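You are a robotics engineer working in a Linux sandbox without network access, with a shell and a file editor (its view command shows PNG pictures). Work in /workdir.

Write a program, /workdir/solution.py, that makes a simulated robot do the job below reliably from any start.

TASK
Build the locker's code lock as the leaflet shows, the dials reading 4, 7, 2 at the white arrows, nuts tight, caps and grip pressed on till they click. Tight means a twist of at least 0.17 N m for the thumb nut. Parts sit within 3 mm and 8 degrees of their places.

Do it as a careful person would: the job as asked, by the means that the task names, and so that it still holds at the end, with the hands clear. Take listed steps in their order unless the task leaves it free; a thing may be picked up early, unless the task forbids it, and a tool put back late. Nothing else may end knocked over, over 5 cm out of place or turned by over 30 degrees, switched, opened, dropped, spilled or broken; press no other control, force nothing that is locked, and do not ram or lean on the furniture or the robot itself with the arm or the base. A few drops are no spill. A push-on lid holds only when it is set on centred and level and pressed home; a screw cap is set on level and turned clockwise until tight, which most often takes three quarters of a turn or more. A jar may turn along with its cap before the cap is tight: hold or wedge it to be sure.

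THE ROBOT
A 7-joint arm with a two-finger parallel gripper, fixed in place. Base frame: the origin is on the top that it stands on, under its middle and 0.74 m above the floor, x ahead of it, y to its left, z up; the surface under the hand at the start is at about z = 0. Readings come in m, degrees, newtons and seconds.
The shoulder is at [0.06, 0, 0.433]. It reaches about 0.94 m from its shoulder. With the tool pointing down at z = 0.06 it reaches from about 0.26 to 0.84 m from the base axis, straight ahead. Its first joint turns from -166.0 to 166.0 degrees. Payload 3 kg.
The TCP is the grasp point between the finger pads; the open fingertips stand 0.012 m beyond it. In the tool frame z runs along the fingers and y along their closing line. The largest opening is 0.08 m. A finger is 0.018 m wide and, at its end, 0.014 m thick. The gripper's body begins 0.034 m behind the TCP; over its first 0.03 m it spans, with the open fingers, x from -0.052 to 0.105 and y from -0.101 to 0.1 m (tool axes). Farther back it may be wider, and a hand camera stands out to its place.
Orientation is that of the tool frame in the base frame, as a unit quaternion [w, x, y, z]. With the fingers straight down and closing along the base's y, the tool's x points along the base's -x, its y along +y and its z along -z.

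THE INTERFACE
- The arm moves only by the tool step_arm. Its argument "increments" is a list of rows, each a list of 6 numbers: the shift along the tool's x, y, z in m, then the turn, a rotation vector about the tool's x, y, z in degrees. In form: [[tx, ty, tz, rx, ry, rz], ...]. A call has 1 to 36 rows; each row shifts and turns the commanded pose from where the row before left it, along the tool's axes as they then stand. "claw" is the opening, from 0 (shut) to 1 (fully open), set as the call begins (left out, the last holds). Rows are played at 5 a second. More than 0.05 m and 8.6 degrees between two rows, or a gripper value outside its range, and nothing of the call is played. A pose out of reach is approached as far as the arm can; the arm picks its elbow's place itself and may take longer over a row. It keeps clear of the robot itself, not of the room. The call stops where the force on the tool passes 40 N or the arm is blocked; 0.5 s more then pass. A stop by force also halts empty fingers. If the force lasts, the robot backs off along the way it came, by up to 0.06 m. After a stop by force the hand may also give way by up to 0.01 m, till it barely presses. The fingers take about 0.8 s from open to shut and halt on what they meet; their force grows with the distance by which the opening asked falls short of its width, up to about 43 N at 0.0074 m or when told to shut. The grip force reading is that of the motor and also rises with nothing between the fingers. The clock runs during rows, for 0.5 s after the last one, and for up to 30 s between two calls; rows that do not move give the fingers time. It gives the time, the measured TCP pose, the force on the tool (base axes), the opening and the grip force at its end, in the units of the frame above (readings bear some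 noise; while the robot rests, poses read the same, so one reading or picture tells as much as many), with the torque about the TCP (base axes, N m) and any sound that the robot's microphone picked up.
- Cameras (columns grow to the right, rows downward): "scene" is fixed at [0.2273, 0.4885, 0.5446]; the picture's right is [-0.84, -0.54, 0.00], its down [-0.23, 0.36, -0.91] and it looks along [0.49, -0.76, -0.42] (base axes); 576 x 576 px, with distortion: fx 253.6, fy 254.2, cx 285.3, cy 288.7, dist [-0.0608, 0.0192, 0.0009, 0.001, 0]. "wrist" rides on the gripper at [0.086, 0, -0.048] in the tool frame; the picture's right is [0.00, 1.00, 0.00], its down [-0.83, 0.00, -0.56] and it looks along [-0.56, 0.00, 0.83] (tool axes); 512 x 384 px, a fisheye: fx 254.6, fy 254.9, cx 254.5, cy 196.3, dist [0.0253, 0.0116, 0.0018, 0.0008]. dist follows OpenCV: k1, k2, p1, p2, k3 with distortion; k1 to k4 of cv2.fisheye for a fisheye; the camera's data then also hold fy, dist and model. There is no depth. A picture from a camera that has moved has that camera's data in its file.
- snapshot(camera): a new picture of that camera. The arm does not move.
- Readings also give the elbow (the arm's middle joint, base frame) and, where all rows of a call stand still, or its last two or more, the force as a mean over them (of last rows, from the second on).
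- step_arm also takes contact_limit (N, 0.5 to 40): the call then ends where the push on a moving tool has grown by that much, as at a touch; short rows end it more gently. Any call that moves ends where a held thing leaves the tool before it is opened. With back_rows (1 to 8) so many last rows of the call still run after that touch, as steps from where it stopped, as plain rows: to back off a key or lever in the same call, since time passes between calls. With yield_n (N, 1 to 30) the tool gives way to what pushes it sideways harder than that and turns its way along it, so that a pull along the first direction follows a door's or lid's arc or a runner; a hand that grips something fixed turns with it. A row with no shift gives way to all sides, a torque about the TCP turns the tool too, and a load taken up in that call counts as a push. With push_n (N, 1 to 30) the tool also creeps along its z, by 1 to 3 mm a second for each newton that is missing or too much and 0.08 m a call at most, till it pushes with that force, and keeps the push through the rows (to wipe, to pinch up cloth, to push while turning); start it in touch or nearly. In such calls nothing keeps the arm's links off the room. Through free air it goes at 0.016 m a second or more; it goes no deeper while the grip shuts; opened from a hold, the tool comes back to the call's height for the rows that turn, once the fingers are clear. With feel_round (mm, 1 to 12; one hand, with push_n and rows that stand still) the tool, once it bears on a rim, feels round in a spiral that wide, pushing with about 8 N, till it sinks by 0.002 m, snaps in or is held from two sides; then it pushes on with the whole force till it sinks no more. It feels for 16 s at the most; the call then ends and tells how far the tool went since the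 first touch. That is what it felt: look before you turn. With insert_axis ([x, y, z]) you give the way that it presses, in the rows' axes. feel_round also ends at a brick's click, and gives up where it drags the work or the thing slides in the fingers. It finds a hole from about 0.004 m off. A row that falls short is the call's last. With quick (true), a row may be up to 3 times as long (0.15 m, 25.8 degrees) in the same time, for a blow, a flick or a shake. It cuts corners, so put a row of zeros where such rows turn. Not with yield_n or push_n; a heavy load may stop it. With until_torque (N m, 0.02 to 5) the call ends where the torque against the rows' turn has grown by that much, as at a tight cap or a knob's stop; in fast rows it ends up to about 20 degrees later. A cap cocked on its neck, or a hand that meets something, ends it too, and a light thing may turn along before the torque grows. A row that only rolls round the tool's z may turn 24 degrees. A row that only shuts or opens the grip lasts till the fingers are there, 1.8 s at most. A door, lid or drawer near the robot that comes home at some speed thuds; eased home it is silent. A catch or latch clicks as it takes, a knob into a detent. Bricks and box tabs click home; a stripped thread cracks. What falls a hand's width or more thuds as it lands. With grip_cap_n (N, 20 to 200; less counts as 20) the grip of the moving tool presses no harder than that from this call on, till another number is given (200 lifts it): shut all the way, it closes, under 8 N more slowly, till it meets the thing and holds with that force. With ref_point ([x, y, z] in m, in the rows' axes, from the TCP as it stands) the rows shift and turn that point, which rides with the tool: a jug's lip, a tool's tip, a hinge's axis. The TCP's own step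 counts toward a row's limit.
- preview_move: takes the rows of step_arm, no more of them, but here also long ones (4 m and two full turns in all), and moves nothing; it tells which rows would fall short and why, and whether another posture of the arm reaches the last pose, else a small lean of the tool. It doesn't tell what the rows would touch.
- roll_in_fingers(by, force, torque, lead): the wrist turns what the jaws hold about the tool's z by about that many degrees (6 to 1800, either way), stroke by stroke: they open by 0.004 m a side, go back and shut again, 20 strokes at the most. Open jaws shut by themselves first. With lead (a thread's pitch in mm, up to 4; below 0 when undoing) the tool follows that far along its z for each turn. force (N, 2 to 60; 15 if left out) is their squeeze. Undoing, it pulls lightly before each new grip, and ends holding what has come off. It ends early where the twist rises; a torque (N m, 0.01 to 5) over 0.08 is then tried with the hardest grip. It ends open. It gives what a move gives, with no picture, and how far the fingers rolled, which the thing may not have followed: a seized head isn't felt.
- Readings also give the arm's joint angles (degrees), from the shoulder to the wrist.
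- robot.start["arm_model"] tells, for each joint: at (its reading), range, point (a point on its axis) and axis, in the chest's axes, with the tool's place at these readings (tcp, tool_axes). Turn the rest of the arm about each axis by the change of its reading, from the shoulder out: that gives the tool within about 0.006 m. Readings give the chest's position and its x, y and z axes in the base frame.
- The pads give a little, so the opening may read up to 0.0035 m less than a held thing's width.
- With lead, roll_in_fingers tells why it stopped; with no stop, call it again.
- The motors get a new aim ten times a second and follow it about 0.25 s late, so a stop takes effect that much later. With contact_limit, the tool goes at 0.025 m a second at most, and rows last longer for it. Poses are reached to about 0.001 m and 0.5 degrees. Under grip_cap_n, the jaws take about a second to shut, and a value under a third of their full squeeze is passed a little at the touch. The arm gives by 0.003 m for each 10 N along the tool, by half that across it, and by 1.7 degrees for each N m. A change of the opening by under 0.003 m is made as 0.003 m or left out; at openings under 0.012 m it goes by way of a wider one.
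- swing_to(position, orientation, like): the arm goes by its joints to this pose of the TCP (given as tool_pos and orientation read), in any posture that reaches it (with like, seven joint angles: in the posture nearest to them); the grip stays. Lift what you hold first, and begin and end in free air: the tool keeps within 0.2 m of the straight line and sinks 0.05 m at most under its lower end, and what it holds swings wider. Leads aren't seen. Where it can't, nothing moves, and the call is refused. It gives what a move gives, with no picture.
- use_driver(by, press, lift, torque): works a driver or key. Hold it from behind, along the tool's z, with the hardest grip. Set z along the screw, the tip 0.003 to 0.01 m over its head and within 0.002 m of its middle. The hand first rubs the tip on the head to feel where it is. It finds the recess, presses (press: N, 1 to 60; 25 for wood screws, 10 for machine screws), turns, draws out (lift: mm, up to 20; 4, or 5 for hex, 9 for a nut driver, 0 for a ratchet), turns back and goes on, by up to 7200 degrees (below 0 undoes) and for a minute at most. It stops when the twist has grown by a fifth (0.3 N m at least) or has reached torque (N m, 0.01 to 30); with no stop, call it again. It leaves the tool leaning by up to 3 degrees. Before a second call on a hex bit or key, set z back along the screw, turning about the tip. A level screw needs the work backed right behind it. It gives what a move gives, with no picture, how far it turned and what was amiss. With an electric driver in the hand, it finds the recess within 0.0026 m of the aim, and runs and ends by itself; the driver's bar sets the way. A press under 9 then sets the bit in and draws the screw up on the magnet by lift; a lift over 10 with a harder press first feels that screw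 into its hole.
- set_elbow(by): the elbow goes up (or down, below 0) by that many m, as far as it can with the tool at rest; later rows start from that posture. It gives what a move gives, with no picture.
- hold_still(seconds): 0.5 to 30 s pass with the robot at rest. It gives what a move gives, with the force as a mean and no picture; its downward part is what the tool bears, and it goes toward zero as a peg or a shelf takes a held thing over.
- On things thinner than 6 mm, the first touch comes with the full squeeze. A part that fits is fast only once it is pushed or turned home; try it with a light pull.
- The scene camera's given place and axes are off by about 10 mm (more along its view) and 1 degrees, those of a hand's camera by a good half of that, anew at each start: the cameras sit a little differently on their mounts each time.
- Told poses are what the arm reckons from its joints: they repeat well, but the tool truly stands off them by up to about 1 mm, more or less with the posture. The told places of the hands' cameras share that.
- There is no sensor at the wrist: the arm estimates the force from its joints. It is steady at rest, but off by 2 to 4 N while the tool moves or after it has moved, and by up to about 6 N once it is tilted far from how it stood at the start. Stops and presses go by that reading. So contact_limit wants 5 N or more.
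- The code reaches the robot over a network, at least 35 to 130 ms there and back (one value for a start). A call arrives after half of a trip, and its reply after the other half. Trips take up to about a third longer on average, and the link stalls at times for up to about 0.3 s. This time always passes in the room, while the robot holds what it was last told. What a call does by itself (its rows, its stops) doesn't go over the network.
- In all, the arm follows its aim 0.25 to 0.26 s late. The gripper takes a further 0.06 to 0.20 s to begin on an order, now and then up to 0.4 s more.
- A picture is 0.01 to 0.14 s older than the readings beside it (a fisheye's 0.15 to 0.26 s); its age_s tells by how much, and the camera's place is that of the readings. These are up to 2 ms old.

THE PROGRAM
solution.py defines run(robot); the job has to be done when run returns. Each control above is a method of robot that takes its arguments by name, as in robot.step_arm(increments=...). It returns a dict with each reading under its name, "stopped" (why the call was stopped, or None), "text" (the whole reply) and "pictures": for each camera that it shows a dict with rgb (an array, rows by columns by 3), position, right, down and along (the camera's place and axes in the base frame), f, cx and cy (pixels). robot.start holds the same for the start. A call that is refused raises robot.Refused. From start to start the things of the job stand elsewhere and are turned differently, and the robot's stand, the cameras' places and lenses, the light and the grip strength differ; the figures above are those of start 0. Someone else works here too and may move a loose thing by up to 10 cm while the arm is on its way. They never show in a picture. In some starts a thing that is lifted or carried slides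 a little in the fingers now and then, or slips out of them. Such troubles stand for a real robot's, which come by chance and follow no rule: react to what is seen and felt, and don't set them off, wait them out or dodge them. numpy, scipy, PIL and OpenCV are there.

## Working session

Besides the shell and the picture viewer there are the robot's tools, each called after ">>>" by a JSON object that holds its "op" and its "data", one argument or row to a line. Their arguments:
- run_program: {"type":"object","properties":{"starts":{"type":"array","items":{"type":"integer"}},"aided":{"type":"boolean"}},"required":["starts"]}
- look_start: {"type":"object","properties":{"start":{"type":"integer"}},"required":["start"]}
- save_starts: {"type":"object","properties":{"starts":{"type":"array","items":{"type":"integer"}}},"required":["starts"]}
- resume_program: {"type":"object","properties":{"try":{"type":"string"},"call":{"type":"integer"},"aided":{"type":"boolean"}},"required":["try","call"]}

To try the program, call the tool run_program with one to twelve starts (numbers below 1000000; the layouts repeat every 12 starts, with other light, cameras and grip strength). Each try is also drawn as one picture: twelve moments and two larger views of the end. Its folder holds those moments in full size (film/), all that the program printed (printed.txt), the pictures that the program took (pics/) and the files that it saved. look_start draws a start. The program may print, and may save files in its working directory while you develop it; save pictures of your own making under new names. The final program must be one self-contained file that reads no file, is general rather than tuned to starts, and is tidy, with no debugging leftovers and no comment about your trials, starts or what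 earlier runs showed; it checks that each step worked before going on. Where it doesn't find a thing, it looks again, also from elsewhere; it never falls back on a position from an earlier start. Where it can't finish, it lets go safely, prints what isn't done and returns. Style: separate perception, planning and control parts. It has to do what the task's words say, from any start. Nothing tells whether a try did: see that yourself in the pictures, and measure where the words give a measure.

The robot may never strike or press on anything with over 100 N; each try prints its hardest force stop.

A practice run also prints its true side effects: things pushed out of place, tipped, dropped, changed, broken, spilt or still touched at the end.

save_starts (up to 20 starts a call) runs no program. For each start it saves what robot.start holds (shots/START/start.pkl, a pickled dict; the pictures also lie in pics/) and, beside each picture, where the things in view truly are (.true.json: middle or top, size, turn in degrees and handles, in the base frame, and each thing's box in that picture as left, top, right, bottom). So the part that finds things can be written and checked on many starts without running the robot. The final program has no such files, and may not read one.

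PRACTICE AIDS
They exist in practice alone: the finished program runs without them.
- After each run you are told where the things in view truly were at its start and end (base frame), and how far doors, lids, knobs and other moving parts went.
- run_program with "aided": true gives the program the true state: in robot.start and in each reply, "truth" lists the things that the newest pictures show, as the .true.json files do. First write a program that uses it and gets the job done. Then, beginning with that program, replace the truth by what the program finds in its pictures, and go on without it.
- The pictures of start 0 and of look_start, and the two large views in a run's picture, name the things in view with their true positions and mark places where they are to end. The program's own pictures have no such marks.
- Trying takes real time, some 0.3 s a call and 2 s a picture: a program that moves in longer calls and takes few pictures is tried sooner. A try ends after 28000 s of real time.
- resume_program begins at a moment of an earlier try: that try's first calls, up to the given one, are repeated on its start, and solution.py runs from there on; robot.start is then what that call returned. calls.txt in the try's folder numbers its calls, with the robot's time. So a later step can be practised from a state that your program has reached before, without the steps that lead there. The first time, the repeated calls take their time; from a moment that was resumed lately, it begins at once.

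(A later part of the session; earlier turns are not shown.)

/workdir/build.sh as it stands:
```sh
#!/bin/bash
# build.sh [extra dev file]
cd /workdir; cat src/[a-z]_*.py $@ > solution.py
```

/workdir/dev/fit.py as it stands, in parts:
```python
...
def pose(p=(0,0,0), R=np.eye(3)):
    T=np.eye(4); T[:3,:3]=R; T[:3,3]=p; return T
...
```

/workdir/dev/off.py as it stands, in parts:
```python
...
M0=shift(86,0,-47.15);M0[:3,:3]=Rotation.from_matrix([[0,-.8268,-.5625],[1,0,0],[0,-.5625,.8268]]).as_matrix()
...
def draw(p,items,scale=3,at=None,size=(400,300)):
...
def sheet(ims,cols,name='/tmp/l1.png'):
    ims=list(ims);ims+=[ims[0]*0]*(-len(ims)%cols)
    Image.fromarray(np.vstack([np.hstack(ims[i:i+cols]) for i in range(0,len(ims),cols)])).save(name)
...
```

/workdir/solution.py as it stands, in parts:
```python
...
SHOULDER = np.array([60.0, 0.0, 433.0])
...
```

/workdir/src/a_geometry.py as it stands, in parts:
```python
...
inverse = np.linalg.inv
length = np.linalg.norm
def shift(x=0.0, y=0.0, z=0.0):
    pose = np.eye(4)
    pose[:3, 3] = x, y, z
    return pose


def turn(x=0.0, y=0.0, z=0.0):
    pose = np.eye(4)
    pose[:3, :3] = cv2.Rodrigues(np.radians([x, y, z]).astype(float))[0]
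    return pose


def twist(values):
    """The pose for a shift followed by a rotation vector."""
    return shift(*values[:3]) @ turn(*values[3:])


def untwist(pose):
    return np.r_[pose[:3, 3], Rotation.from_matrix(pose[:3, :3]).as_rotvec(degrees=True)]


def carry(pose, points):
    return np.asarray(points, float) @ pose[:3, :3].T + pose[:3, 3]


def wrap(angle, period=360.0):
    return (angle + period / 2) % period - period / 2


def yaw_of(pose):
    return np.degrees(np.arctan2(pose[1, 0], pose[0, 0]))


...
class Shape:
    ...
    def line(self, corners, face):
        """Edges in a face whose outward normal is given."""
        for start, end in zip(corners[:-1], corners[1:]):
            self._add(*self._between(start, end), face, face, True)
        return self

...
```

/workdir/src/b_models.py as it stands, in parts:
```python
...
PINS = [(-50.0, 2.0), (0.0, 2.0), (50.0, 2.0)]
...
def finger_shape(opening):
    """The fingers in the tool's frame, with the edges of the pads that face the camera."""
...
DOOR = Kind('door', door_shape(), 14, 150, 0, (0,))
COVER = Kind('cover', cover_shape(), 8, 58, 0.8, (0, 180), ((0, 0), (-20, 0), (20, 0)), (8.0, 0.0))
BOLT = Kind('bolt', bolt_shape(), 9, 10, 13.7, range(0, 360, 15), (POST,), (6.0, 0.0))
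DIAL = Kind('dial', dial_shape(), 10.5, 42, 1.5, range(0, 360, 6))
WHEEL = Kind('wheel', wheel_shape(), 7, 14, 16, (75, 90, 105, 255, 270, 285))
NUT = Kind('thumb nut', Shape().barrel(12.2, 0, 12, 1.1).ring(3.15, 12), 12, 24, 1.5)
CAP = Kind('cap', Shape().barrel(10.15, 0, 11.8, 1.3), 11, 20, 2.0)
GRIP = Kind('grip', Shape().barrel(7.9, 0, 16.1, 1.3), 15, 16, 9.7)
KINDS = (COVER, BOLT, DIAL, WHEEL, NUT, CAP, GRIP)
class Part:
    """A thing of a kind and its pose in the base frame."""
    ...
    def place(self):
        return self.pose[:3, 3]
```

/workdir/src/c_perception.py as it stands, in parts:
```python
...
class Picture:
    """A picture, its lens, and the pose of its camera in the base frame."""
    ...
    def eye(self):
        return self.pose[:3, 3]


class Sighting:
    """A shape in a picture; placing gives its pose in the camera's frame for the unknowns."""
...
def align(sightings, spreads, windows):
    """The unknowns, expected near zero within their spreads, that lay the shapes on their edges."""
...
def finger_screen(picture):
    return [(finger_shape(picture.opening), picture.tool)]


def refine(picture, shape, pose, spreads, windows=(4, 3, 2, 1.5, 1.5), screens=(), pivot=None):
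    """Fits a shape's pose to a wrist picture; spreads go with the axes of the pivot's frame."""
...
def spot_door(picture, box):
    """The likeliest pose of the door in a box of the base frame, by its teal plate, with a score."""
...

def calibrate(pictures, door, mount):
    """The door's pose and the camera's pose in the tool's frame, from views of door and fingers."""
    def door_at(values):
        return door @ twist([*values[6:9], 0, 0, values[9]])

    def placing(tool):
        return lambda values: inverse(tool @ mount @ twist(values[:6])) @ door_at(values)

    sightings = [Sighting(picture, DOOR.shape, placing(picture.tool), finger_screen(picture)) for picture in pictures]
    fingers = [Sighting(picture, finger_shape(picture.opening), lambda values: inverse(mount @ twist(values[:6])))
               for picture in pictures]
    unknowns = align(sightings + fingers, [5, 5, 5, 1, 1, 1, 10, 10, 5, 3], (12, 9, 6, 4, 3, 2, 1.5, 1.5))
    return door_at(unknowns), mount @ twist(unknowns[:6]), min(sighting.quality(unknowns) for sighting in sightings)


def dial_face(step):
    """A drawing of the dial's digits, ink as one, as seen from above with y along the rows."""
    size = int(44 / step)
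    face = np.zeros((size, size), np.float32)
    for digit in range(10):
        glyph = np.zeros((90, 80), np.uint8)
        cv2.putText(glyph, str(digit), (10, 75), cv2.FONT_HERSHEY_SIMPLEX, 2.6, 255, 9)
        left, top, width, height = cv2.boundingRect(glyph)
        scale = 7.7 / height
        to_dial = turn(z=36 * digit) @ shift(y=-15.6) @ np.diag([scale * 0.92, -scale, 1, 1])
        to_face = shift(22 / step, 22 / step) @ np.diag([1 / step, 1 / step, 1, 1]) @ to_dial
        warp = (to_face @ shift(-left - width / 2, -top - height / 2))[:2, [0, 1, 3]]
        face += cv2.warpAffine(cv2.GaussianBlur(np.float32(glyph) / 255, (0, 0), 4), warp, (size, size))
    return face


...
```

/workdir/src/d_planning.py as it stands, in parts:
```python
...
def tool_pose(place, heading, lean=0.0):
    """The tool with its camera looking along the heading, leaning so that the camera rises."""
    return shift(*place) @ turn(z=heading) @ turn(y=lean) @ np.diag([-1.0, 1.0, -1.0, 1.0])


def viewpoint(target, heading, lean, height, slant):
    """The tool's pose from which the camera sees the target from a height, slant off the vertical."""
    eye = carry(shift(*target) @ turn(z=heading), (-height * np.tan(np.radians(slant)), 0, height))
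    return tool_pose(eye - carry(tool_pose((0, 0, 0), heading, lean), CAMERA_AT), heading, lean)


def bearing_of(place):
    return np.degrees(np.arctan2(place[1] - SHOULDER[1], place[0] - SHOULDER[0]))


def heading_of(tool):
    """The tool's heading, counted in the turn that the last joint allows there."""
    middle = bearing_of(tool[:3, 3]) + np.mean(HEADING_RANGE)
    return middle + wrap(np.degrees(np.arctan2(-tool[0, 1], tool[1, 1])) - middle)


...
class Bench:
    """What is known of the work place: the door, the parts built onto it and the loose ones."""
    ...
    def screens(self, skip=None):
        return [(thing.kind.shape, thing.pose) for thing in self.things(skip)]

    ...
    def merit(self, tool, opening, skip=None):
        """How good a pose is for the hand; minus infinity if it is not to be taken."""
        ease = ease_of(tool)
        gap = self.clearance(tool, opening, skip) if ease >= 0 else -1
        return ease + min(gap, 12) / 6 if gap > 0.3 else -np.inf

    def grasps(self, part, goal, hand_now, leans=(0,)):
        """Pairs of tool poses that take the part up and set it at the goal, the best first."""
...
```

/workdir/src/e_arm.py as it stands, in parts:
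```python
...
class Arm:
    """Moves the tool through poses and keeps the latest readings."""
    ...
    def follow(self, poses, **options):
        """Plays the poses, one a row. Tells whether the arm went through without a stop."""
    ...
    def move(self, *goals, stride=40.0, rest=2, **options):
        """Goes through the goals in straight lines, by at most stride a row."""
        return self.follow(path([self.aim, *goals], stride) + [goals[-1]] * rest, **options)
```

```bash
cd /workdir && cat > dev/p1.py <<'E'


import pickle
def dump(name, p):
    pickle.dump({'data': p.data, 'opening': p.opening, 'tool': p.tool, 'pose': p.pose}, open(name + '.pkl', 'wb'))
def fmt(v): return ' '.join('%.2f' % x for x in np.ravel(v))

class Eyes:
    def __init__(self, robot, arm):
        self.robot, self.arm = robot, arm
        self.mounts = []
        self.correction = np.eye(4)

    def look(self, name=None):
        picture = Picture(self.robot.snapshot(camera='wrist')['pictures']['wrist'], self.arm.opening)
        self.mounts.append(inverse(self.arm.pose) @ picture.told)
        picture.tool = picture.told @ inverse(np.mean(self.mounts, 0))
        picture.pose = picture.told @ self.correction
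        if name: dump(name, picture)
        return picture

    def calibrate(self, pictures, door):
        told = np.mean(self.mounts, 0)
        mount = told @ self.correction
        for picture in pictures:
            picture.tool = picture.told @ inverse(told)
        for _ in range(2):
            for picture in pictures:
                picture.pose = picture.tool @ mount
            door, mount, quality = calibrate(pictures, door, mount)
        self.correction = inverse(told) @ mount
        return door, quality

def at_height(pose, z): return shift(z=z - pose[2, 3]) @ pose

class X:
    def __init__(s, robot):
        s.robot = robot; s.arm = Arm(robot); s.eyes = Eyes(robot, s.arm)
    def save(s):
        pickle.dump((s.eyes.mounts, s.eyes.correction, s.bench.door.pose, [(p.kind.name, p.pose) for p in s.bench.loose], [(p.kind.name, p.pose) for p in s.bench.built]), open('state%d.pkl' % len(s.bench.built), 'wb'))
        print('SAVED', len(s.bench.built), 't', s.arm.reply['time'])
    def load(s, f):
        s.eyes.mounts, s.eyes.correction, door, loose, built = pickle.load(open(f, 'rb'))
        K = {k.name: k for k in KINDS}
        s.bench = Bench(door); s.bench.loose = [Part(K[n], T) for n, T in loose]; s.bench.built = [Part(K[n], T) for n, T in built]
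    def travel(s, goal, z=100, **kw):
        a = s.arm
        a.move(at_height(a.aim, max(z, a.aim[2, 3])), at_height(goal, max(z, goal[2, 3])), goal, **kw)
        s.show('  travel', goal, True)
    def show(s, t, goal, only_bad=False):
        a = s.arm
        e = a.pose[:3, 3] - goal[:3, 3]
        if not only_bad or length(e) > 1.3 or a.stopped:
            print(t, 'err', fmt(e), 'F', fmt(a.force), 'op %.1f' % a.opening, (a.stopped or '')[:40])
    def find_door(s):
        a = s.arm
        door, score = spot_door(Picture(s.robot.start['pictures']['scene']), (100, 900, -700, 700))
        a.move(at_height(a.aim, 340), at_height(viewpoint(door[:3, 3], bearing_of(door[:3, 3]) + 45, 15, 300, 5), 340))
        p = s.eyes.look('high')
        door, score = spot_door(p, (door[0, 3] - 250, door[0, 3] + 250, door[1, 3] - 250, door[1, 3] + 250))
        fits = [refine(p, DOOR.shape, door @ turn(z=f), (15, 15, 3, .5, .5, 4), (9, 7, 5, 4, 3, 2, 1.5)) for f in (0, 180)]
        print('flip', [round(f[1], 2) for f in fits])
        T = max(fits, key=lambda f: f[1])[0]
        door = shift(T[0, 3], T[1, 3], 12) @ turn(z=yaw_of(T))
        s.bench = Bench(door)
        views = [viewpoint(carry(door, (0, 0, 20)), yaw_of(door) + h, lean, 170, 22 - 0.6 * lean) for h, lean in ((0, 0), (90, 25), (180, 0), (270, 0), (45, 0), (225, 25))]
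        views = sorted([v for v in views if s.bench.merit(v, 80) > 0], key=heading_of)
        pics = []
        for i, v in enumerate(views):
            s.travel(v); pics.append(s.eyes.look('cal%d' % i))
        door, q = s.eyes.calibrate(pics, door)
        print('door', fmt(door[:3, 3]), fmt(yaw_of(door)), 'q', fmt(q), len(pics), 'corr', fmt(untwist(s.eyes.correction)))
        s.bench = Bench(door)
    def survey(s):
        b = s.bench
        for i, x in enumerate((-270, 0, 270)):
            s.travel(b.views(carry(b.board, (x, 30, 0)), 270, 15, heading_of(s.arm.aim), 80)[0])
            s.eyes.look('survey%d' % i)
        lay = [(BOLT, -315, 120, 6, 0), (COVER, 260, 155, 8, 0), (WHEEL, -190, -40, 0, 50), (WHEEL, -190, 30, 0, -35), (WHEEL, -190, 100, 0, 100),
               (DIAL, 190, 60, 0, 20), (DIAL, 260, 60, 0, -80), (DIAL, 330, 60, 0, 130), (CAP, 190, -15, 0, 0), (CAP, 250, -15, 0, 0), (CAP, 310, -15, 0, 0),
               (NUT, -270, 40, 0, 0), (NUT, -335, 40, 0, 0), (GRIP, -270, -30, 0, 0)]
        b.loose = [Part(k, b.board @ shift(x, y, z) @ turn(z=yaw)) for k, x, y, z, yaw in lay]
    def inspect(s, part, heading):
        b = s.bench
        s.travel(b.views(part.place, 130 + (30 if part.kind.radius > 50 else 0), 14, heading, 80)[0], claw=1.0)
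        p = s.eyes.look('inspect%d' % len(b.built))
        T, q = refine(p, part.kind.shape, part.pose, (3, 3, .3, .01, .01, .001 if part.kind.round else 3), (6, 4, 3, 2, 1.5, 1.5), b.screens(part))
        print(' inspect', part.kind.name, fmt(untwist(inverse(part.pose) @ T)[[0, 1, 2, 5]]), 'q %.2f' % q)
        part.pose = T
    def lower(s, goal, above, limit=6, **kw):
        """comes down to `above` over the goal freely, steers out the lag, then goes on by feel"""
        a = s.arm
        a.move(shift(z=above + 5) @ goal, stride=10, rest=1)
        lag = a.pose[:3, 3] - a.aim[:3, 3]
        a.move(shift(-lag[0], -lag[1], above) @ goal, stride=2.5, rest=1)
        s.show('   above', shift(z=above) @ goal)
        lag = a.pose[:3, 3] - a.aim[:3, 3]
        ok = a.move(shift(*-lag) @ goal, stride=3, rest=1, contact_limit=limit, **kw)
        s.show('   down', goal)
        return ok
    def grasp(s, part, tool):
        a = s.arm; k = part.kind
        s.travel(shift(z=k.height - k.tips + 12) @ tool, claw=(k.width + 2 * JAW_GAP) / 80)
        s.lower(tool, k.height - k.tips + 2)
        a.follow([a.aim] * 5, claw=0.0)
        s.show('   shut', tool); 
        held = inverse(a.pose) @ part.pose
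        p = s.eyes.look('held%d' % len(s.bench.built))
        s.in_hand(p, part, held)
        s.bench.loose.remove(part)
        return held
    def in_hand(s, p, part, held):
        T, q = refine(p, part.kind.shape, p.tool @ held, (1, .3, .3, .3, 2, .001 if part.kind.round else 2), pivot=p.tool)
        print('   in hand', fmt(untwist(inverse(p.tool) @ T @ inverse(held))), 'q %.2f' % q)
        return inverse(p.tool) @ T
    def release(s, kind):
        a = s.arm
        a.follow([a.aim] * 3, claw=(kind.width + 2 * 4) / 80)
        a.move(shift(z=25) @ a.aim, stride=8, rest=0)
    def fetch(s, part, spot):
        a = s.arm; b = s.bench
        up, _ = b.grasps(part, None, a.aim, (0, 10, 20, 30, 40))[0]
        held = s.grasp(part, up)
        tool = spot @ inverse(held)
        s.travel(shift(z=12) @ tool, z=tool[2, 3] + 45)
        s.lower(shift(z=-2) @ tool, 5)
        s.release(part.kind)
        part.pose = spot; b.loose.append(part)
    def take(s, kind, seat):
        a = s.arm; b = s.bench
        part = min((p for p in b.loose if p.kind is kind), key=lambda p: length(p.place[:2] - SHOULDER[:2]))
        goal = b.door.pose @ seat
        plans = b.grasps(part, goal, a.aim)
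        if not plans:
            s.inspect(part, bearing_of(part.place) + 170)
            spot = b.board @ (shift(0, 135, 0) if kind.radius > 50 else shift(0, -105, 0))
            s.fetch(part, spot @ (turn(z=0) if not kind.round else inverse(turn(z=yaw_of(spot) - yaw_of(part.pose) + 20))))
            plans = b.grasps(part, goal, a.aim)
        s.inspect(part, heading_of(plans[0][0]))
        up, down = b.grasps(part, goal, a.aim)[0]
        held = s.grasp(part, up)
        return part, held, goal, down
    def hover(s, kind, seat, entry):
        a = s.arm; b = s.bench
        part, held, goal, down = s.take(kind, seat)
        rise = entry - seat[2, 3]
        s.travel(shift(z=rise + 14) @ down, z=down[2, 3] - seat[2, 3] + 72)
        p = s.eyes.look('hover%d' % len(b.built))
        seen = s.in_hand(p, part, held)
        door, q = refine(p, DOOR.shape, b.door.pose, (1, 1, .5, .1, .1, .3), screens=b.screens(b.door) + [(kind.shape, p.tool @ held)], pivot=goal)
        print('   door', fmt(untwist(inverse(goal) @ door @ seat)), 'q %.2f' % q, 'heading', round(wrap(heading_of(down) - yaw_of(door))))
        goal = door @ seat
        yaw = 0 if kind.round else wrap(yaw_of(goal) - yaw_of(down @ seen))
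        tool = tool_pose((0, 0, 0), heading_of(down) + yaw)
        tool = shift(*(goal[:3, 3] - (tool @ seen)[:3, 3])) @ tool
        part.pose = goal
        return part, tool, rise
    def check(s, part, name):
        b = s.bench
        s.travel(b.views(part.place, 150, 20, heading_of(s.arm.aim), 80)[0], claw=1.0)
        p = s.eyes.look(name)
        T, q = refine(p, part.kind.shape, part.pose, (2, 2, 2, 1, 1, .001 if part.kind.round else 3), screens=b.screens(part))
        print(' check', fmt(untwist(inverse(part.pose) @ T)), 'q %.2f' % q)
    def put(s, kind, seat, entry):
        part, tool, rise = s.hover(kind, seat, entry)
        s.lower(shift(z=-2) @ tool, rise + 4)
        s.release(kind)
        s.bench.built.append(part)
        s.check(part, 'check%d' % len(s.bench.built))
        s.save()
E
cat > dev/x3.py <<'E'


def run(robot):
    x = X(robot)
    x.find_door(); x.survey(); x.save()
    x.put(BOLT, shift(0, -35, 17), 29.5)
    for pin in PINS: x.put(WHEEL, shift(*pin, 17), 60)
    x.put(COVER, shift(0, -8, 29.5), 50)
E
./build.sh dev/p1.py dev/x3.py; python3 -c "import solution"
```

```text
(no output)
```

>>> {"op": "run_program", "data": {
  "starts": [10]
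}}

```text
start 10: the program ran to its end; ended at 171 s after 103 calls; force stops 0; side effects: none; picture: runs/010_start10/film.png
truly, at the start (base frame, m): small locker door middle [0.459, 0.072, 0.042], turned -134.0 degrees; lock bolt middle [0.765, 0.213, 0.035], turned -134.0 degrees; lock cover middle [0.387, -0.221, 0.024], turned -134.0 degrees; notched wheel middle [0.563, 0.236, 0.029], turned -84.0 degrees; number dial middle [0.369, -0.106, 0.018], turned -114.0 degrees; notched wheel middle [0.613, 0.187, 0.029], turned -169.0 degrees; number dial middle [0.32, -0.156, 0.018], turned 146.0 degrees; notched wheel middle [0.663, 0.139, 0.029], turned -34.0 degrees; number dial middle [0.271, -0.206, 0.018], turned -4.0 degrees; dial cap middle [0.315, -0.053, 0.019], turned -134.0 degrees; dial cap middle [0.273, -0.096, 0.019], turned -134.0 degrees; dial cap middle [0.231, -0.139, 0.019], turned -134.0 degrees; thumb nut middle [0.676, 0.238, 0.019], turned -134.0 degrees; thumb nut middle [0.721, 0.284, 0.019], turned -134.0 degrees; bolt grip middle [0.626, 0.286, 0.021], turned -134.0 degrees; cream work board middle [0.48, 0.051, 0.01], turned -134.0 degrees
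truly, at the end (base frame, m): small locker door middle [0.458, 0.072, 0.042], turned -134.0 degrees; lock bolt middle [0.431, 0.098, 0.046], turned -135.0 degrees; lock cover middle [0.45, 0.081, 0.062], turned -137.0 degrees; notched wheel middle [0.563, 0.235, 0.029], turned -84.0 degrees; number dial middle [0.369, -0.106, 0.018], turned -114.0 degrees; notched wheel middle [0.443, 0.048, 0.041], turned 111.0 degrees; notched wheel middle [0.601, 0.168, 0.029], turned -35.0 degrees; thumb nut middle [0.676, 0.238, 0.019], turned -134.0 degrees; thumb nut middle [0.721, 0.284, 0.019], turned -134.0 degrees; bolt grip middle [0.626, 0.286, 0.021], turned -134.0 degrees; cream work board middle [0.48, 0.051, 0.01], turned -134.0 degrees; code lock leaflet middle [0.753, -0.081, 0.133], turned -135.0 degrees
.0 
 inspect wheel -0.58 0.20 -0.00 -0.00 q 0.41
  travel err -1.20 -1.52 -1.30 F 0.68 0.67 0.56 op 24.3 
   above err -0.10 -1.22 0.50 F -0.60 -0.90 5.10 op 24.3 
   down err 0.00 -1.02 18.80 F 0.20 1.10 0.10 op 24.3 stopped in row 2: the force on the tool 
   shut err 0.00 -1.12 18.80 F 0.54 1.31 -0.14 op 0.0 
   in hand -0.09 0.34 0.07 -0.13 0.32 0.06 q 0.38
   in hand -0.47 -0.04 0.01 0.04 0.20 -0.05 q 0.28
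   door -0.78 -0.04 -0.47 0.02 0.05 0.19 q 0.42 heading -90
   above err -0.39 -0.22 -0.13 F 1.60 -0.60 -0.70 op 0.0 
   down err -0.39 0.38 11.67 F 1.40 0.50 0.90 op 0.0 stopped in row 14: the force on the tool
 check 0.65 0.61 -0.87 -0.08 0.04 0.00 q 0.35
SAVED 2 t 91.2
 inspect wheel -0.06 -1.36 0.01 -0.00 q 0.39
   above err -0.24 0.06 -0.02 F 0.00 1.30 0.70 op 24.5 
   down err 0.16 -0.24 -0.72 F -0.20 1.20 -0.10 op 24.5 
   shut err 0.16 -0.14 -0.62 F -0.28 1.47 -0.33 op 14.0 
   in hand 0.35 0.00 0.10 0.01 -1.70 0.00 q 0.46
   in hand -0.33 0.36 0.10 -0.13 -0.76 -0.04 q 0.49
   door 0.62 0.25 1.51 -0.01 0.10 0.18 q 0.42 heading -90
   above err 0.04 0.50 -0.49 F -0.40 0.40 -0.30 op 14.0 
   down err 0.44 0.30 42.41 F 0.00 1.50 1.50 op 14.0 stopped in row 4: the force on the tool 
  travel err -1.03 -0.73 -0.72 F 0.31 1.21 -1.06 op 80.0 
 check -0.56 0.06 1.05 0.16 1.11 -0.01 q 0.38
SAVED 3 t 115.8
 inspect wheel 0.81 -0.97 0.00 0.09 q 0.02
   above err -0.00 -0.61 -0.11 F 0.10 0.60 0.10 op 24.3 
   down err -0.00 0.09 -0.31 F -0.10 1.30 -0.30 op 24.3 
   shut err -0.00 0.09 -0.31 F -0.08 1.36 -0.32 op 0.0 
   in hand -0.07 -0.17 0.00 0.05 0.15 -0.03 q 0.14
   in hand -0.05 -0.13 0.02 0.04 -0.22 -0.19 q 0.20
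   door 0.70 -0.58 1.42 0.06 0.19 0.17 q 0.62 heading 90
   above err 0.50 0.09 0.17 F 0.60 1.40 1.70 op 0.0 
   down err 0.50 0.29 28.57 F 0.90 1.60 0.90 op 0.0 stopped in row 9: the force on the tool 
 check 0.03 0.69 0.02 0.09 0.78 1.00 q 0.21
SAVED 4 t 144.6
 inspect cover -2.09 1.12 0.85 0.29 q 0.50
   above err -0.21 0.23 -0.06 F 1.20 0.70 0.30 op 68.0 
   down err -0.21 -1.07 -0.16 F 0.60 1.50 0.70 op 68.0 
   shut err -0.31 -0.87 -0.16 F 0.55 1.20 0.86 op 57.8 
   in hand 0.63 -0.76 -1.02 0.26 -0.04 0.19 q 0.52
   in hand 0.22 -0.63 -0.95 0.21 -0.02 0.20 q 0.51
   door 0.24 -1.22 0.70 -0.03 -0.03 0.11 q 0.76 heading 180
   above err -0.03 0.22 0.41 F 1.50 0.40 2.40 op 57.8 
   down err 0.27 0.02 24.41 F 0.40 0.80 0.50 op 57.8 stopped in row 2: the force on the tool 
 check -0.12 -0.18 -2.16 -0.02 -0.20 -0.01 q 0.28
SAVED 5 t 170.6
```

```bash
cd /workdir && head -22 runs/010_start10/printed.txt; cat > /tmp/t.py <<'E'
exec(open('/workdir/dev/off.py').read())
R='runs/010_start10/'
ims=[pickle.load(open(R+n+'.pkl','rb'))['data']['rgb'] for n in ('survey0','inspect0','hover0','check1','inspect1','held1')]
sheet(ims,3)
E
python3 /tmp/t.py
```

```text
flip [0.9, 0.46]
door 458.45 70.52 12.81 -134.80 q 0.77 5 corr 0.54 -1.50 -7.31 0.03 0.29 0.55
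  travel err 0.20 -0.55 -1.31 F 1.24 1.28 -0.38 op 80.0 
  travel err 15.56 12.42 -1.01 F 1.00 2.30 -0.70 op 80.0 
SAVED 0 t 33.8
  travel err 15.45 12.14 -2.31 F 1.39 0.98 -0.40 op 80.0 
 inspect bolt -1.31 0.22 -0.06 0.17 q 0.35
  travel err 15.83 11.96 -1.94 F -0.39 1.83 -0.71 op 20.0 
   above err -0.27 0.16 -1.94 F 2.00 1.90 -0.90 op 20.0 
   down err 0.03 -0.14 -0.34 F -0.40 1.00 0.50 op 20.0 
   shut err -0.07 -0.04 -0.14 F 0.13 1.54 1.10 op 9.2 
   in hand 2.73 0.06 0.22 -0.00 -8.48 0.48 q 0.57
  travel err 15.33 12.59 -1.21 F 0.49 2.14 -2.16 op 9.2 
   in hand 2.43 0.28 -0.03 0.28 -6.46 1.02 q 0.53
   door -1.24 -0.21 -0.94 -0.06 -0.03 0.36 q 0.45 heading -90
   above err 1.61 1.36 -1.20 F 5.20 5.20 -1.50 op 9.2 
   down err 1.31 1.86 8.30 F 3.90 2.40 -2.50 op 9.2 stopped in row 5: the force on the tool 
  travel err -1.07 -2.25 -0.77 F 1.23 -0.32 -1.08 op 80.0 
 check -0.87 -0.30 0.60 -0.65 0.52 -0.27 q 0.41
SAVED 1 t 64.2
  travel err -0.99 -1.47 -1.21 F 0.60 -0.23 -0.18 op 80.0 
 inspect wheel -0.58 0.20 -0.00 -0.00 q 0.41
```

View /tmp/l1.png

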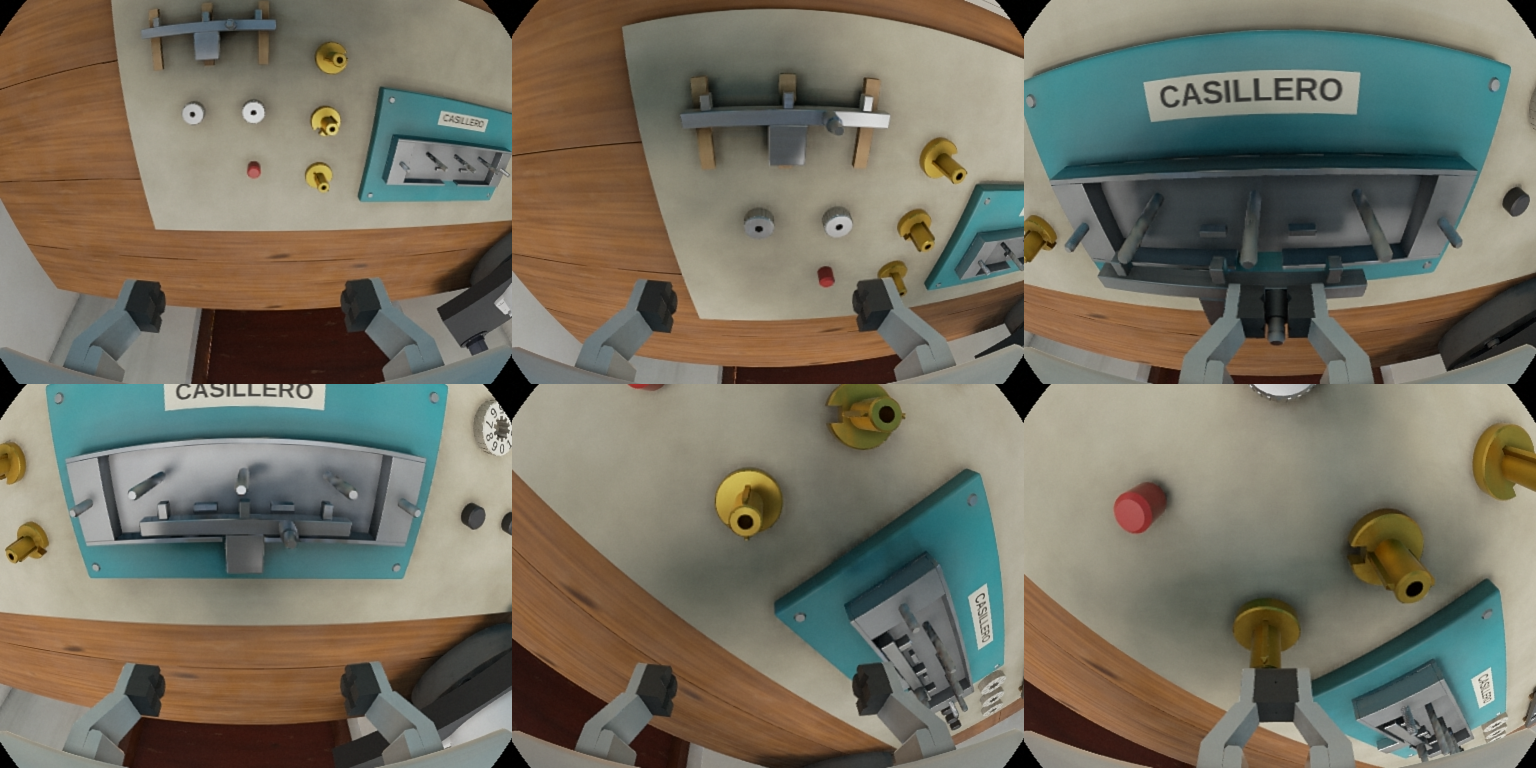

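```bash
cd /workdir && sed -n 14,45p runs/010_start10/calls.txt | cut -c1-170; cat >> dev/off.py <<'E'
def P(run,n):
    d=pickle.load(open(glob.glob(f'/workdir/runs/{run}*')[0]+f'/{n}.pkl','rb'));p=Picture(d['data'],d['opening']);p.tool=d['tool'];p.pose=d['pose'];return p
def S(run,n):
    return pickle.load(open(glob.glob(f'/workdir/runs/{run}*')[0]+f'/state{n}.pkl','rb'))
E
cat > /tmp/t.py <<'E'
exec(open('/workdir/dev/off.py').read())
m,c,door,loose,built=S('010',1)
W=[T for n,T in loose if n=='wheel']
p=P('010','inspect1');T,q=refine(p,WHEEL.shape,W[0],(3,3,.3,.01,.01,3));
p2=P('010','held1');print(untwist(inverse(p2.tool)@T))
p3=P('010','hover2');p4=P('010','hover0')
ims=[draw(p,[(WHEEL.shape,T)],4,T[:3,3]+(0,0,12),(500,400)),draw(p2,[(WHEEL.shape,T),(finger_shape(p2.opening),p2.tool)],3,T[:3,3]+(0,0,22),(500,400)),
draw(p3,[(DOOR.shape,door),(finger_shape(p3.opening),p3.tool)],1.6,carry(p3.tool,(0,0,40)),(500,400)),draw(p4,[(DOOR.shape,door),(finger_shape(p4.opening),p4.tool)],1.6,carry(p4.tool,(0,0,40)),(500,400))]
sheet(ims,2)
E
python3 /tmp/t.py
```

```text
14 26.5 s snapshot
15 29.9 s step_arm
16 30.0 s snapshot
17 33.8 s step_arm
18 34.0 s snapshot
19 38.8 s step_arm
20 39.0 s snapshot
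21 41.7 s step_arm
22 42.8 s step_arm
23 45.4 s step_arm
24 47.6 s step_arm
25 49.5 s step_arm
26 49.6 s snapshot
27 53.1 s step_arm
28 53.2 s snapshot
29 54.4 s step_arm
30 57.0 s step_arm
31 58.6 s step_arm
32 60.5 s step_arm
33 61.9 s step_arm
34 64.2 s step_arm
35 64.4 s snapshot
36 67.9 s step_arm
37 68.1 s snapshot
38 70.1 s step_arm
39 71.2 s step_arm
40 72.6 s step_arm
41 73.7 s step_arm
42 75.7 s step_arm
43 75.8 s snapshot
44 78.9 s step_arm
45 79.1 s snapshot
[   0.25   -1.42   46.69 -127.1  -126.98    0.38]
```

View /tmp/l1.png

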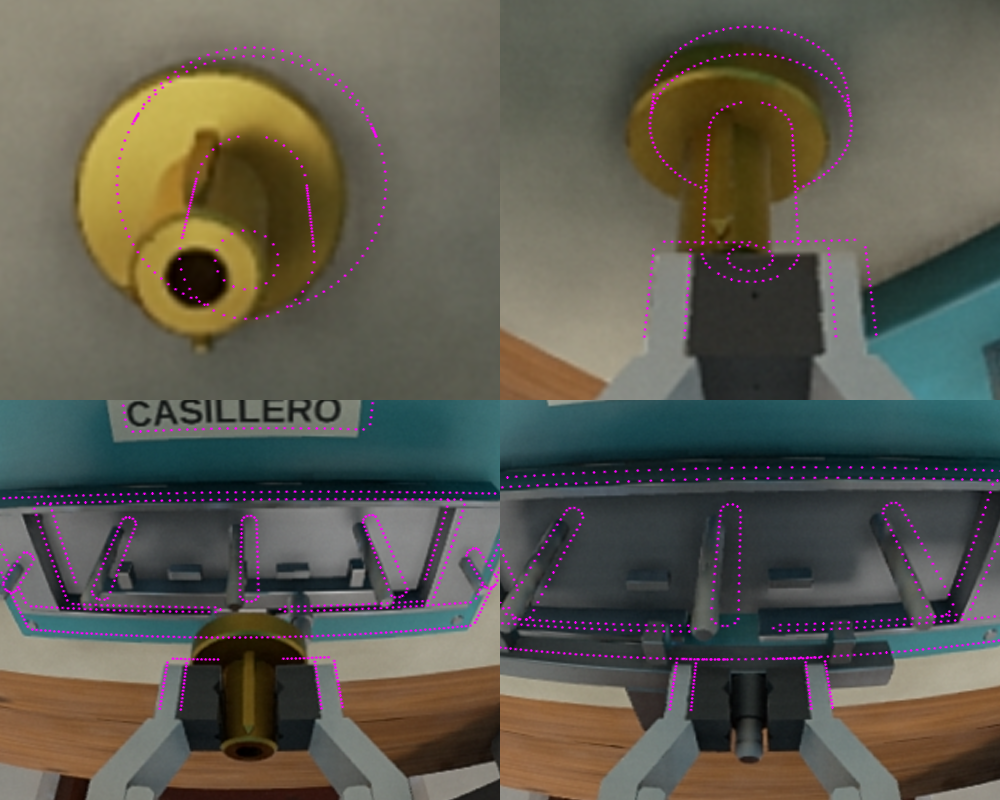

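```bash
cd /workdir && cat > /tmp/t.py <<'E'
exec(open('/workdir/dev/off.py').read())
m,c,door,loose,built=S('010',1)
for k in m: print(untwist(inverse(M0)@k))
pics=[P('010','cal%d'%i) for i in range(5)]
for p in pics: p.pose=p.told@c
ims=[draw(p,[(DOOR.shape,door),(finger_shape(p.opening),p.tool)],1.5) for p in pics[:4]]
sheet(ims,2)
E
python3 /tmp/t.py
```

```text
[-0.02 -0.1   0.22 -0.01 -0.09  0.08]
[ 0.47  0.54  0.21  0.03 -0.04  0.09]
[ 0.28  0.71  0.01 -0.01  0.01  0.12]
[-0.7   0.19  0.4   0.    0.02  0.03]
[-0.47 -0.05  0.24  0.04  0.04 -0.  ]
[ 0.23  0.12 -0.08  0.08 -0.08  0.04]
[-0.24 -0.13 -0.04  0.05 -0.08  0.  ]
[-0.12 -0.25 -0.19  0.05 -0.04  0.09]
[ 0.14  0.08 -0.32  0.03  0.07  0.08]
[-0.08 -0.33 -0.16 -0.01  0.09 -0.03]
[-0.03 -0.04 -0.2   0.05 -0.11  0.08]
[ 0.03 -0.26  0.13  0.05  0.04  0.09]
[ 0.02 -0.33  0.15 -0.01 -0.05  0.03]
```

View /tmp/l1.png

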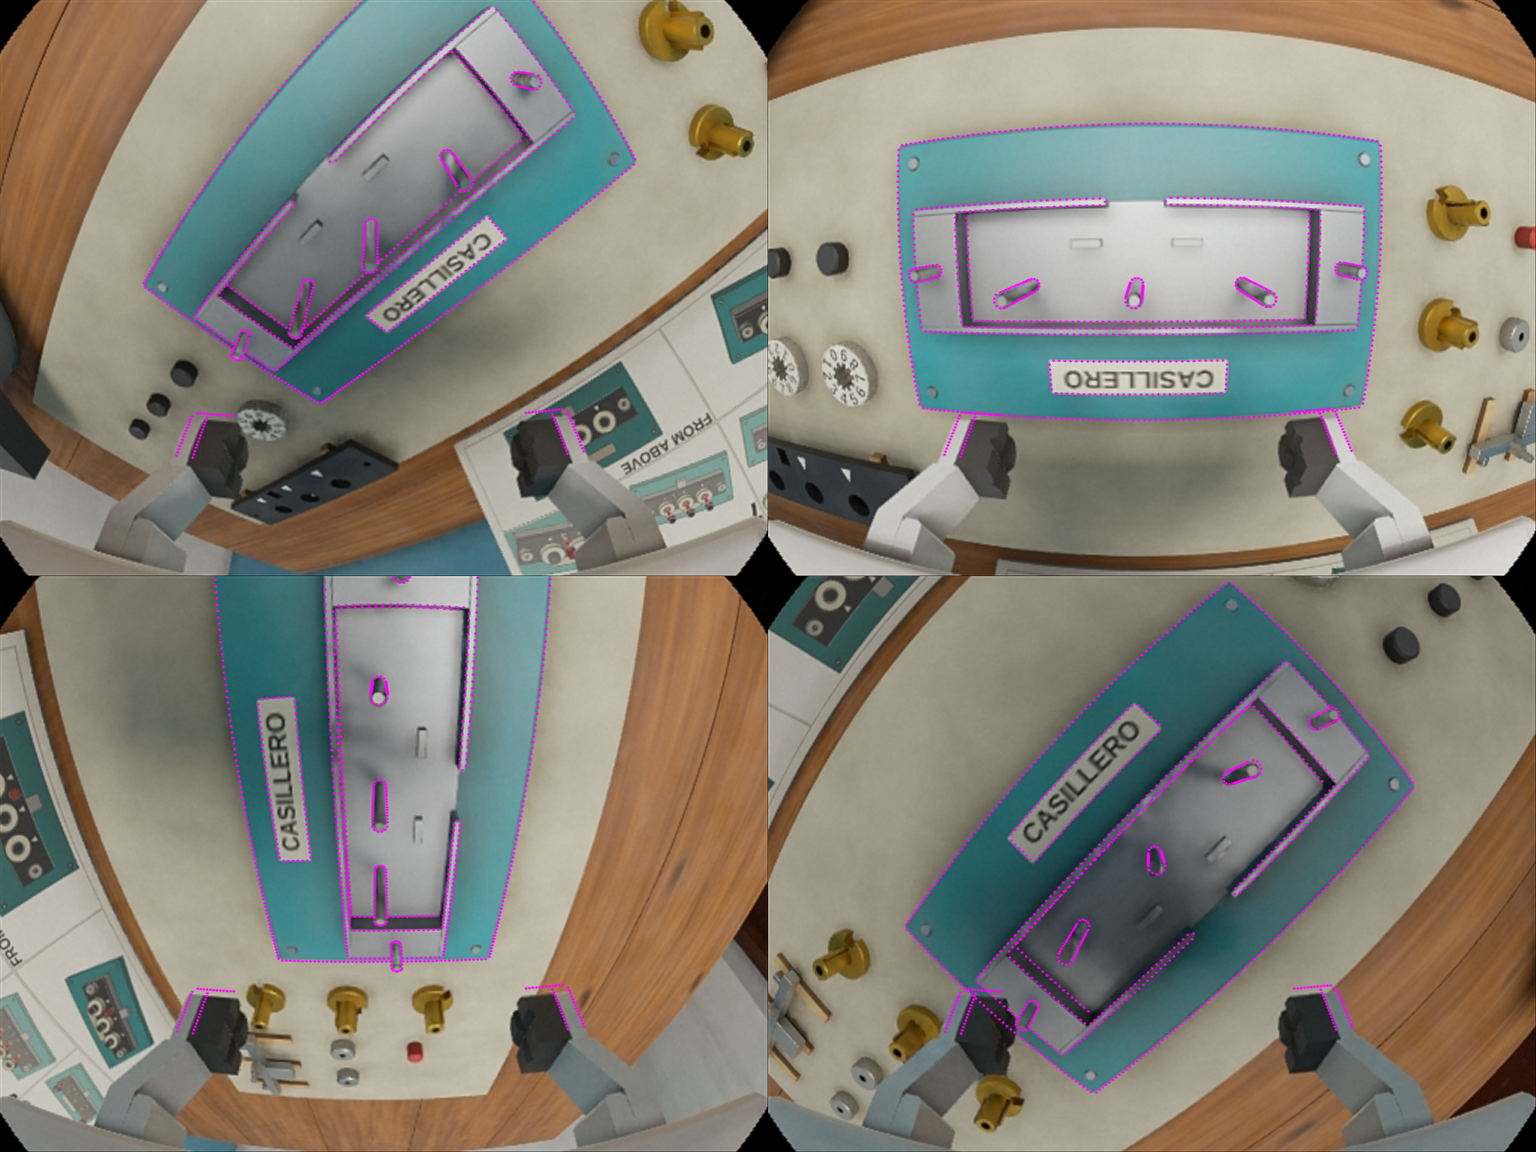

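```bash
cd /workdir && python3 - <<'E'
s=open('src/c_perception.py').read()
a=s.index('def calibrate'); b=s.index('def dial_face')
s=s[:a]+'''def calibrate(pictures, door, mount):
    """The door's pose and the camera's pose in the tool's frame, from views of door and fingers."""
    def mount_at(values):
        return mount @ twist(values[:6])

    def door_at(values):
        return door @ twist([*values[6:9], 0, 0, values[9]])

    for windows, with_fingers in (((14, 11, 9, 7, 5, 4, 3), False), ((5, 4, 3, 2, 2), False), ((3, 2, 1.5, 1.5), True)):
        sightings = []
        for picture in pictures:
            picture.pose = picture.tool @ mount
            sightings.append(Sighting(picture, DOOR.shape,
                                      lambda values, tool=picture.tool: inverse(tool @ mount_at(values)) @ door_at(values),
                                      finger_screen(picture)))
        fingers = [Sighting(picture, finger_shape(picture.opening), lambda values: inverse(mount_at(values)))
                   for picture in pictures if with_fingers]
        unknowns = align(sightings + fingers, [5, 5, 5, 1, 1, 1, 10, 10, 5, 3], windows)
        quality = np.median([sighting.quality(unknowns) for sighting in sightings])
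        door, mount = door_at(unknowns), mount_at(unknowns)
    return door, mount, quality


'''+s[b:]
open('src/c_perception.py','w').write(s)
E
cat > /tmp/t.py <<'E'
exec(open('/workdir/dev/off.py').read())
m,c,door,loose,built=S('010',1)
told=np.mean(m,0)
for names in (['cal%d'%i for i in range(5)],['cal%d'%i for i in range(5)]+['survey0','survey1','survey2'],['cal0','cal2','cal4','survey0','survey1','survey2','high','check1','inspect1']):
    pics=[P('010',n) for n in names]
    for p in pics: p.tool=p.told@inverse(told)
    t=time.time();d,mo,q=calibrate(pics,shift(2,-3,0)@door,told)
    print(d[:3,3],yaw_of(d),untwist(inverse(told)@mo),q,time.time()-t)
c=inverse(told)@mo
pics=[P('010',n) for n in ('cal1','hover0','hover2','hover4')]
for p in pics: p.pose=p.told@c
ims=[draw(p,[(DOOR.shape,d),(finger_shape(p.opening),p.tool)],1.8,carry(p.tool,(0,0,40)),(600,400)) for p in pics[:4]]
sheet(ims,2)
E
python3 /tmp/t.py
```

```text
[458.41  70.5   12.5 ] -134.07040493252663 [ 1.26 -2.15 -7.15 -0.11  0.23 -0.23] 0.8662311324890566 0.6756935119628906
[458.44  70.55  12.39] -134.52142037013027 [ 0.72  0.1  -6.57  0.58  0.29  0.22] 0.7725276333158895 1.04648756980896
[458.31  70.52  14.02] -134.42124727752412 [ 1.68 -0.43 -8.41  0.17  0.09  0.02] 0.8217934264531241 1.1210527420043945
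```

View /tmp/l1.png

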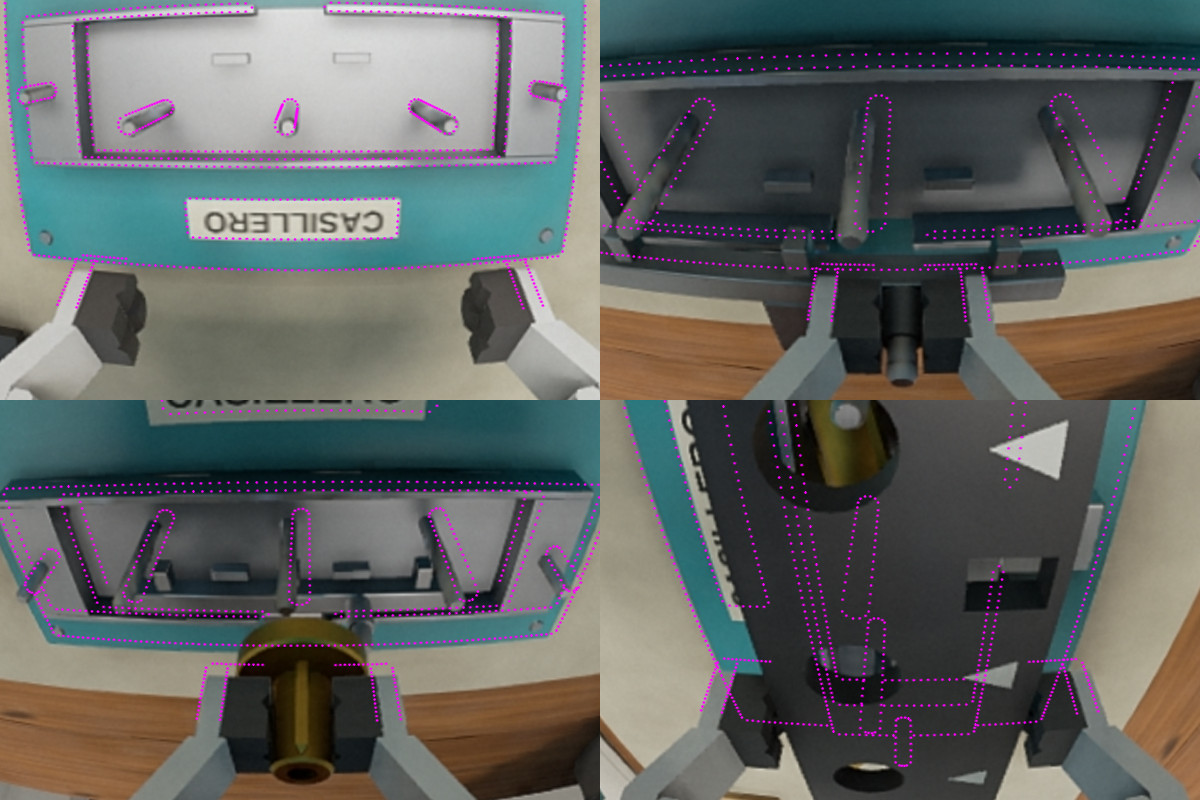

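```bash
cd /workdir && cat > /tmp/t.py <<'E'
exec(open('/workdir/dev/off.py').read())
from scipy.optimize import least_squares
m,c,door,loose,built=S('010',1)
names=['high']+['cal%d'%i for i in range(5)]+['survey0','survey1','survey2','hover0','check1','inspect1','hover1','check2','hover2']
obs=[]
for n in names:
    p=P('010',n);p.pose=p.told@c
    T=door
    for w in ((14,11,9,7,5,4),(4,3,2,1.5,1.5)): T,q=refine(p,DOOR.shape,T,(10,10,10,3,3,3),w)
    print(n,untwist(inverse(door)@T),round(q,2),p.data['age_s'],p.data['f'],p.data['cx'],p.data['cy'])
    if q>.6: obs.append((n,p.told,inverse(p.pose)@T))
def res(v):
    return np.concatenate([untwist(inverse(door@twist(v[6:]))@t@twist(v[:6])@D)*[1,1,1,2,2,2] for n,t,D in obs])
r=least_squares(res,np.zeros(12),loss='soft_l1',f_scale=.3);print(r.x)
for o,e in zip(obs,res(r.x).reshape(-1,6)):print(o[0],e/[1,1,1,2,2,2])
E
python3 /tmp/t.py
```

```text
high [ 0.11 -1.79  1.63 -0.4  -0.13 -0.14] 0.9 0.247 254.6 254.5 196.3
cal0 [ 0.01 -0.14  0.37 -0.1  -0.07  0.03] 0.9 0.229 254.6 254.5 196.3
cal1 [-0.09 -0.12 -0.27 -0.35 -0.16  0.08] 0.92 0.254 254.6 254.5 196.3
cal2 [-0.06  0.    0.03 -0.26 -0.46  0.01] 0.92 0.255 254.6 254.5 196.3
cal3 [-0.55  0.06  0.1   0.14 -0.37 -0.04] 0.89 0.246 254.6 254.5 196.3
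cal4 [ 0.41 -0.02 -0.03  0.23 -0.54  0.1 ] 0.92 0.248 254.6 254.5 196.3
survey0 [ 1.4  -2.    1.77  0.22 -0.52  0.16] 0.88 0.256 254.6 254.5 196.3
survey1 [-0.2  -0.58  0.63  0.27 -0.35 -0.02] 0.93 0.234 254.6 254.5 196.3
survey2 [-4.53 -2.12  1.27 -0.08 -0.13  0.38] 0.91 0.262 254.6 254.5 196.3
hover0 [-4.72 -2.43  2.45 -0.02  0.13  0.32] 0.86 0.259 254.6 254.5 196.3
check1 [-4.02 -3.01  1.56 -0.07  0.11  0.25] 0.88 0.25 254.6 254.5 196.3
inspect1 [-2.58 -3.46  2.4   0.1   0.14  0.35] 0.92 0.262 254.6 254.5 196.3
hover1 [-4.35 -2.71  2.28 -0.02 -0.01  0.32] 0.89 0.232 254.6 254.5 196.3
check2 [-4.42 -3.09  2.06 -0.04 -0.02  0.31] 0.92 0.26 254.6 254.5 196.3
hover2 [-4.78 -2.51  2.22 -0.03  0.11  0.3 ] 0.89 0.246 254.6 254.5 196.3
[ 2.81 -1.62 -9.97 -0.2   0.15  0.48 -1.86 -1.47  3.83 -0.16 -0.02  0.15]
high [ 1.56 -1.61  0.32 -0.13  0.15 -0.28]
cal0 [ 0.08  1.96 -1.    0.12 -0.33 -0.15]
cal1 [ 0.    1.6  -1.39  0.05 -0.3  -0.03]
cal2 [ 2.61 -0.25 -1.39  0.06 -0.2  -0.17]
cal3 [ 2.38  0.09 -1.04  0.25 -0.08 -0.15]
cal4 [ 4.    2.24 -1.42  0.16 -0.37 -0.08]
survey0 [ 4.74 -0.18 -0.21  0.15 -0.35 -0.02]
survey1 [ 3.15  1.38 -0.62  0.2  -0.18 -0.2 ]
survey2 [-1.19 -0.04  0.73 -0.15  0.04  0.2 ]
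hover0 [-0.94  0.15  1.08 -0.08  0.31  0.15]
check1 [-0.37 -0.59 -0.   -0.15  0.28  0.07]
inspect1 [-0.3   0.07  0.94 -0.01  0.08  0.17]
hover1 [-0.67 -0.28  0.85 -0.09  0.16  0.15]
check2 [-0.77 -0.73  0.51 -0.11  0.16  0.13]
hover2 [-1.09 -0.05  0.93 -0.1   0.29  0.12]
```

```bash
cd /workdir && cat > /tmp/t.py <<'E'
exec(open('/workdir/dev/off.py').read())
names=['high','cal0','cal4','survey0','survey1','survey2','inspect0','check1','inspect1','check2','check4','check5']
ims=[]
for n in names:
    p=P('010',n);im=p.data['rgb']
    c=np.hstack([im[265:345,105:185],im[265:345,325:405]]);c=cv2.resize(c,None,fx=2.5,fy=2.5,interpolation=cv2.INTER_CUBIC)
    for y in (40,):cv2.line(c,(0,y),(400,y),(255,0,255),1)
    for x in (100,300):cv2.line(c,(x,0),(x,200),(255,0,255),1)
    cv2.putText(c,n,(150,190),0,.6,(255,255,0),2);ims.append(c)
sheet(ims,3)
E
python3 /tmp/t.py
```

```text
(no output)
```

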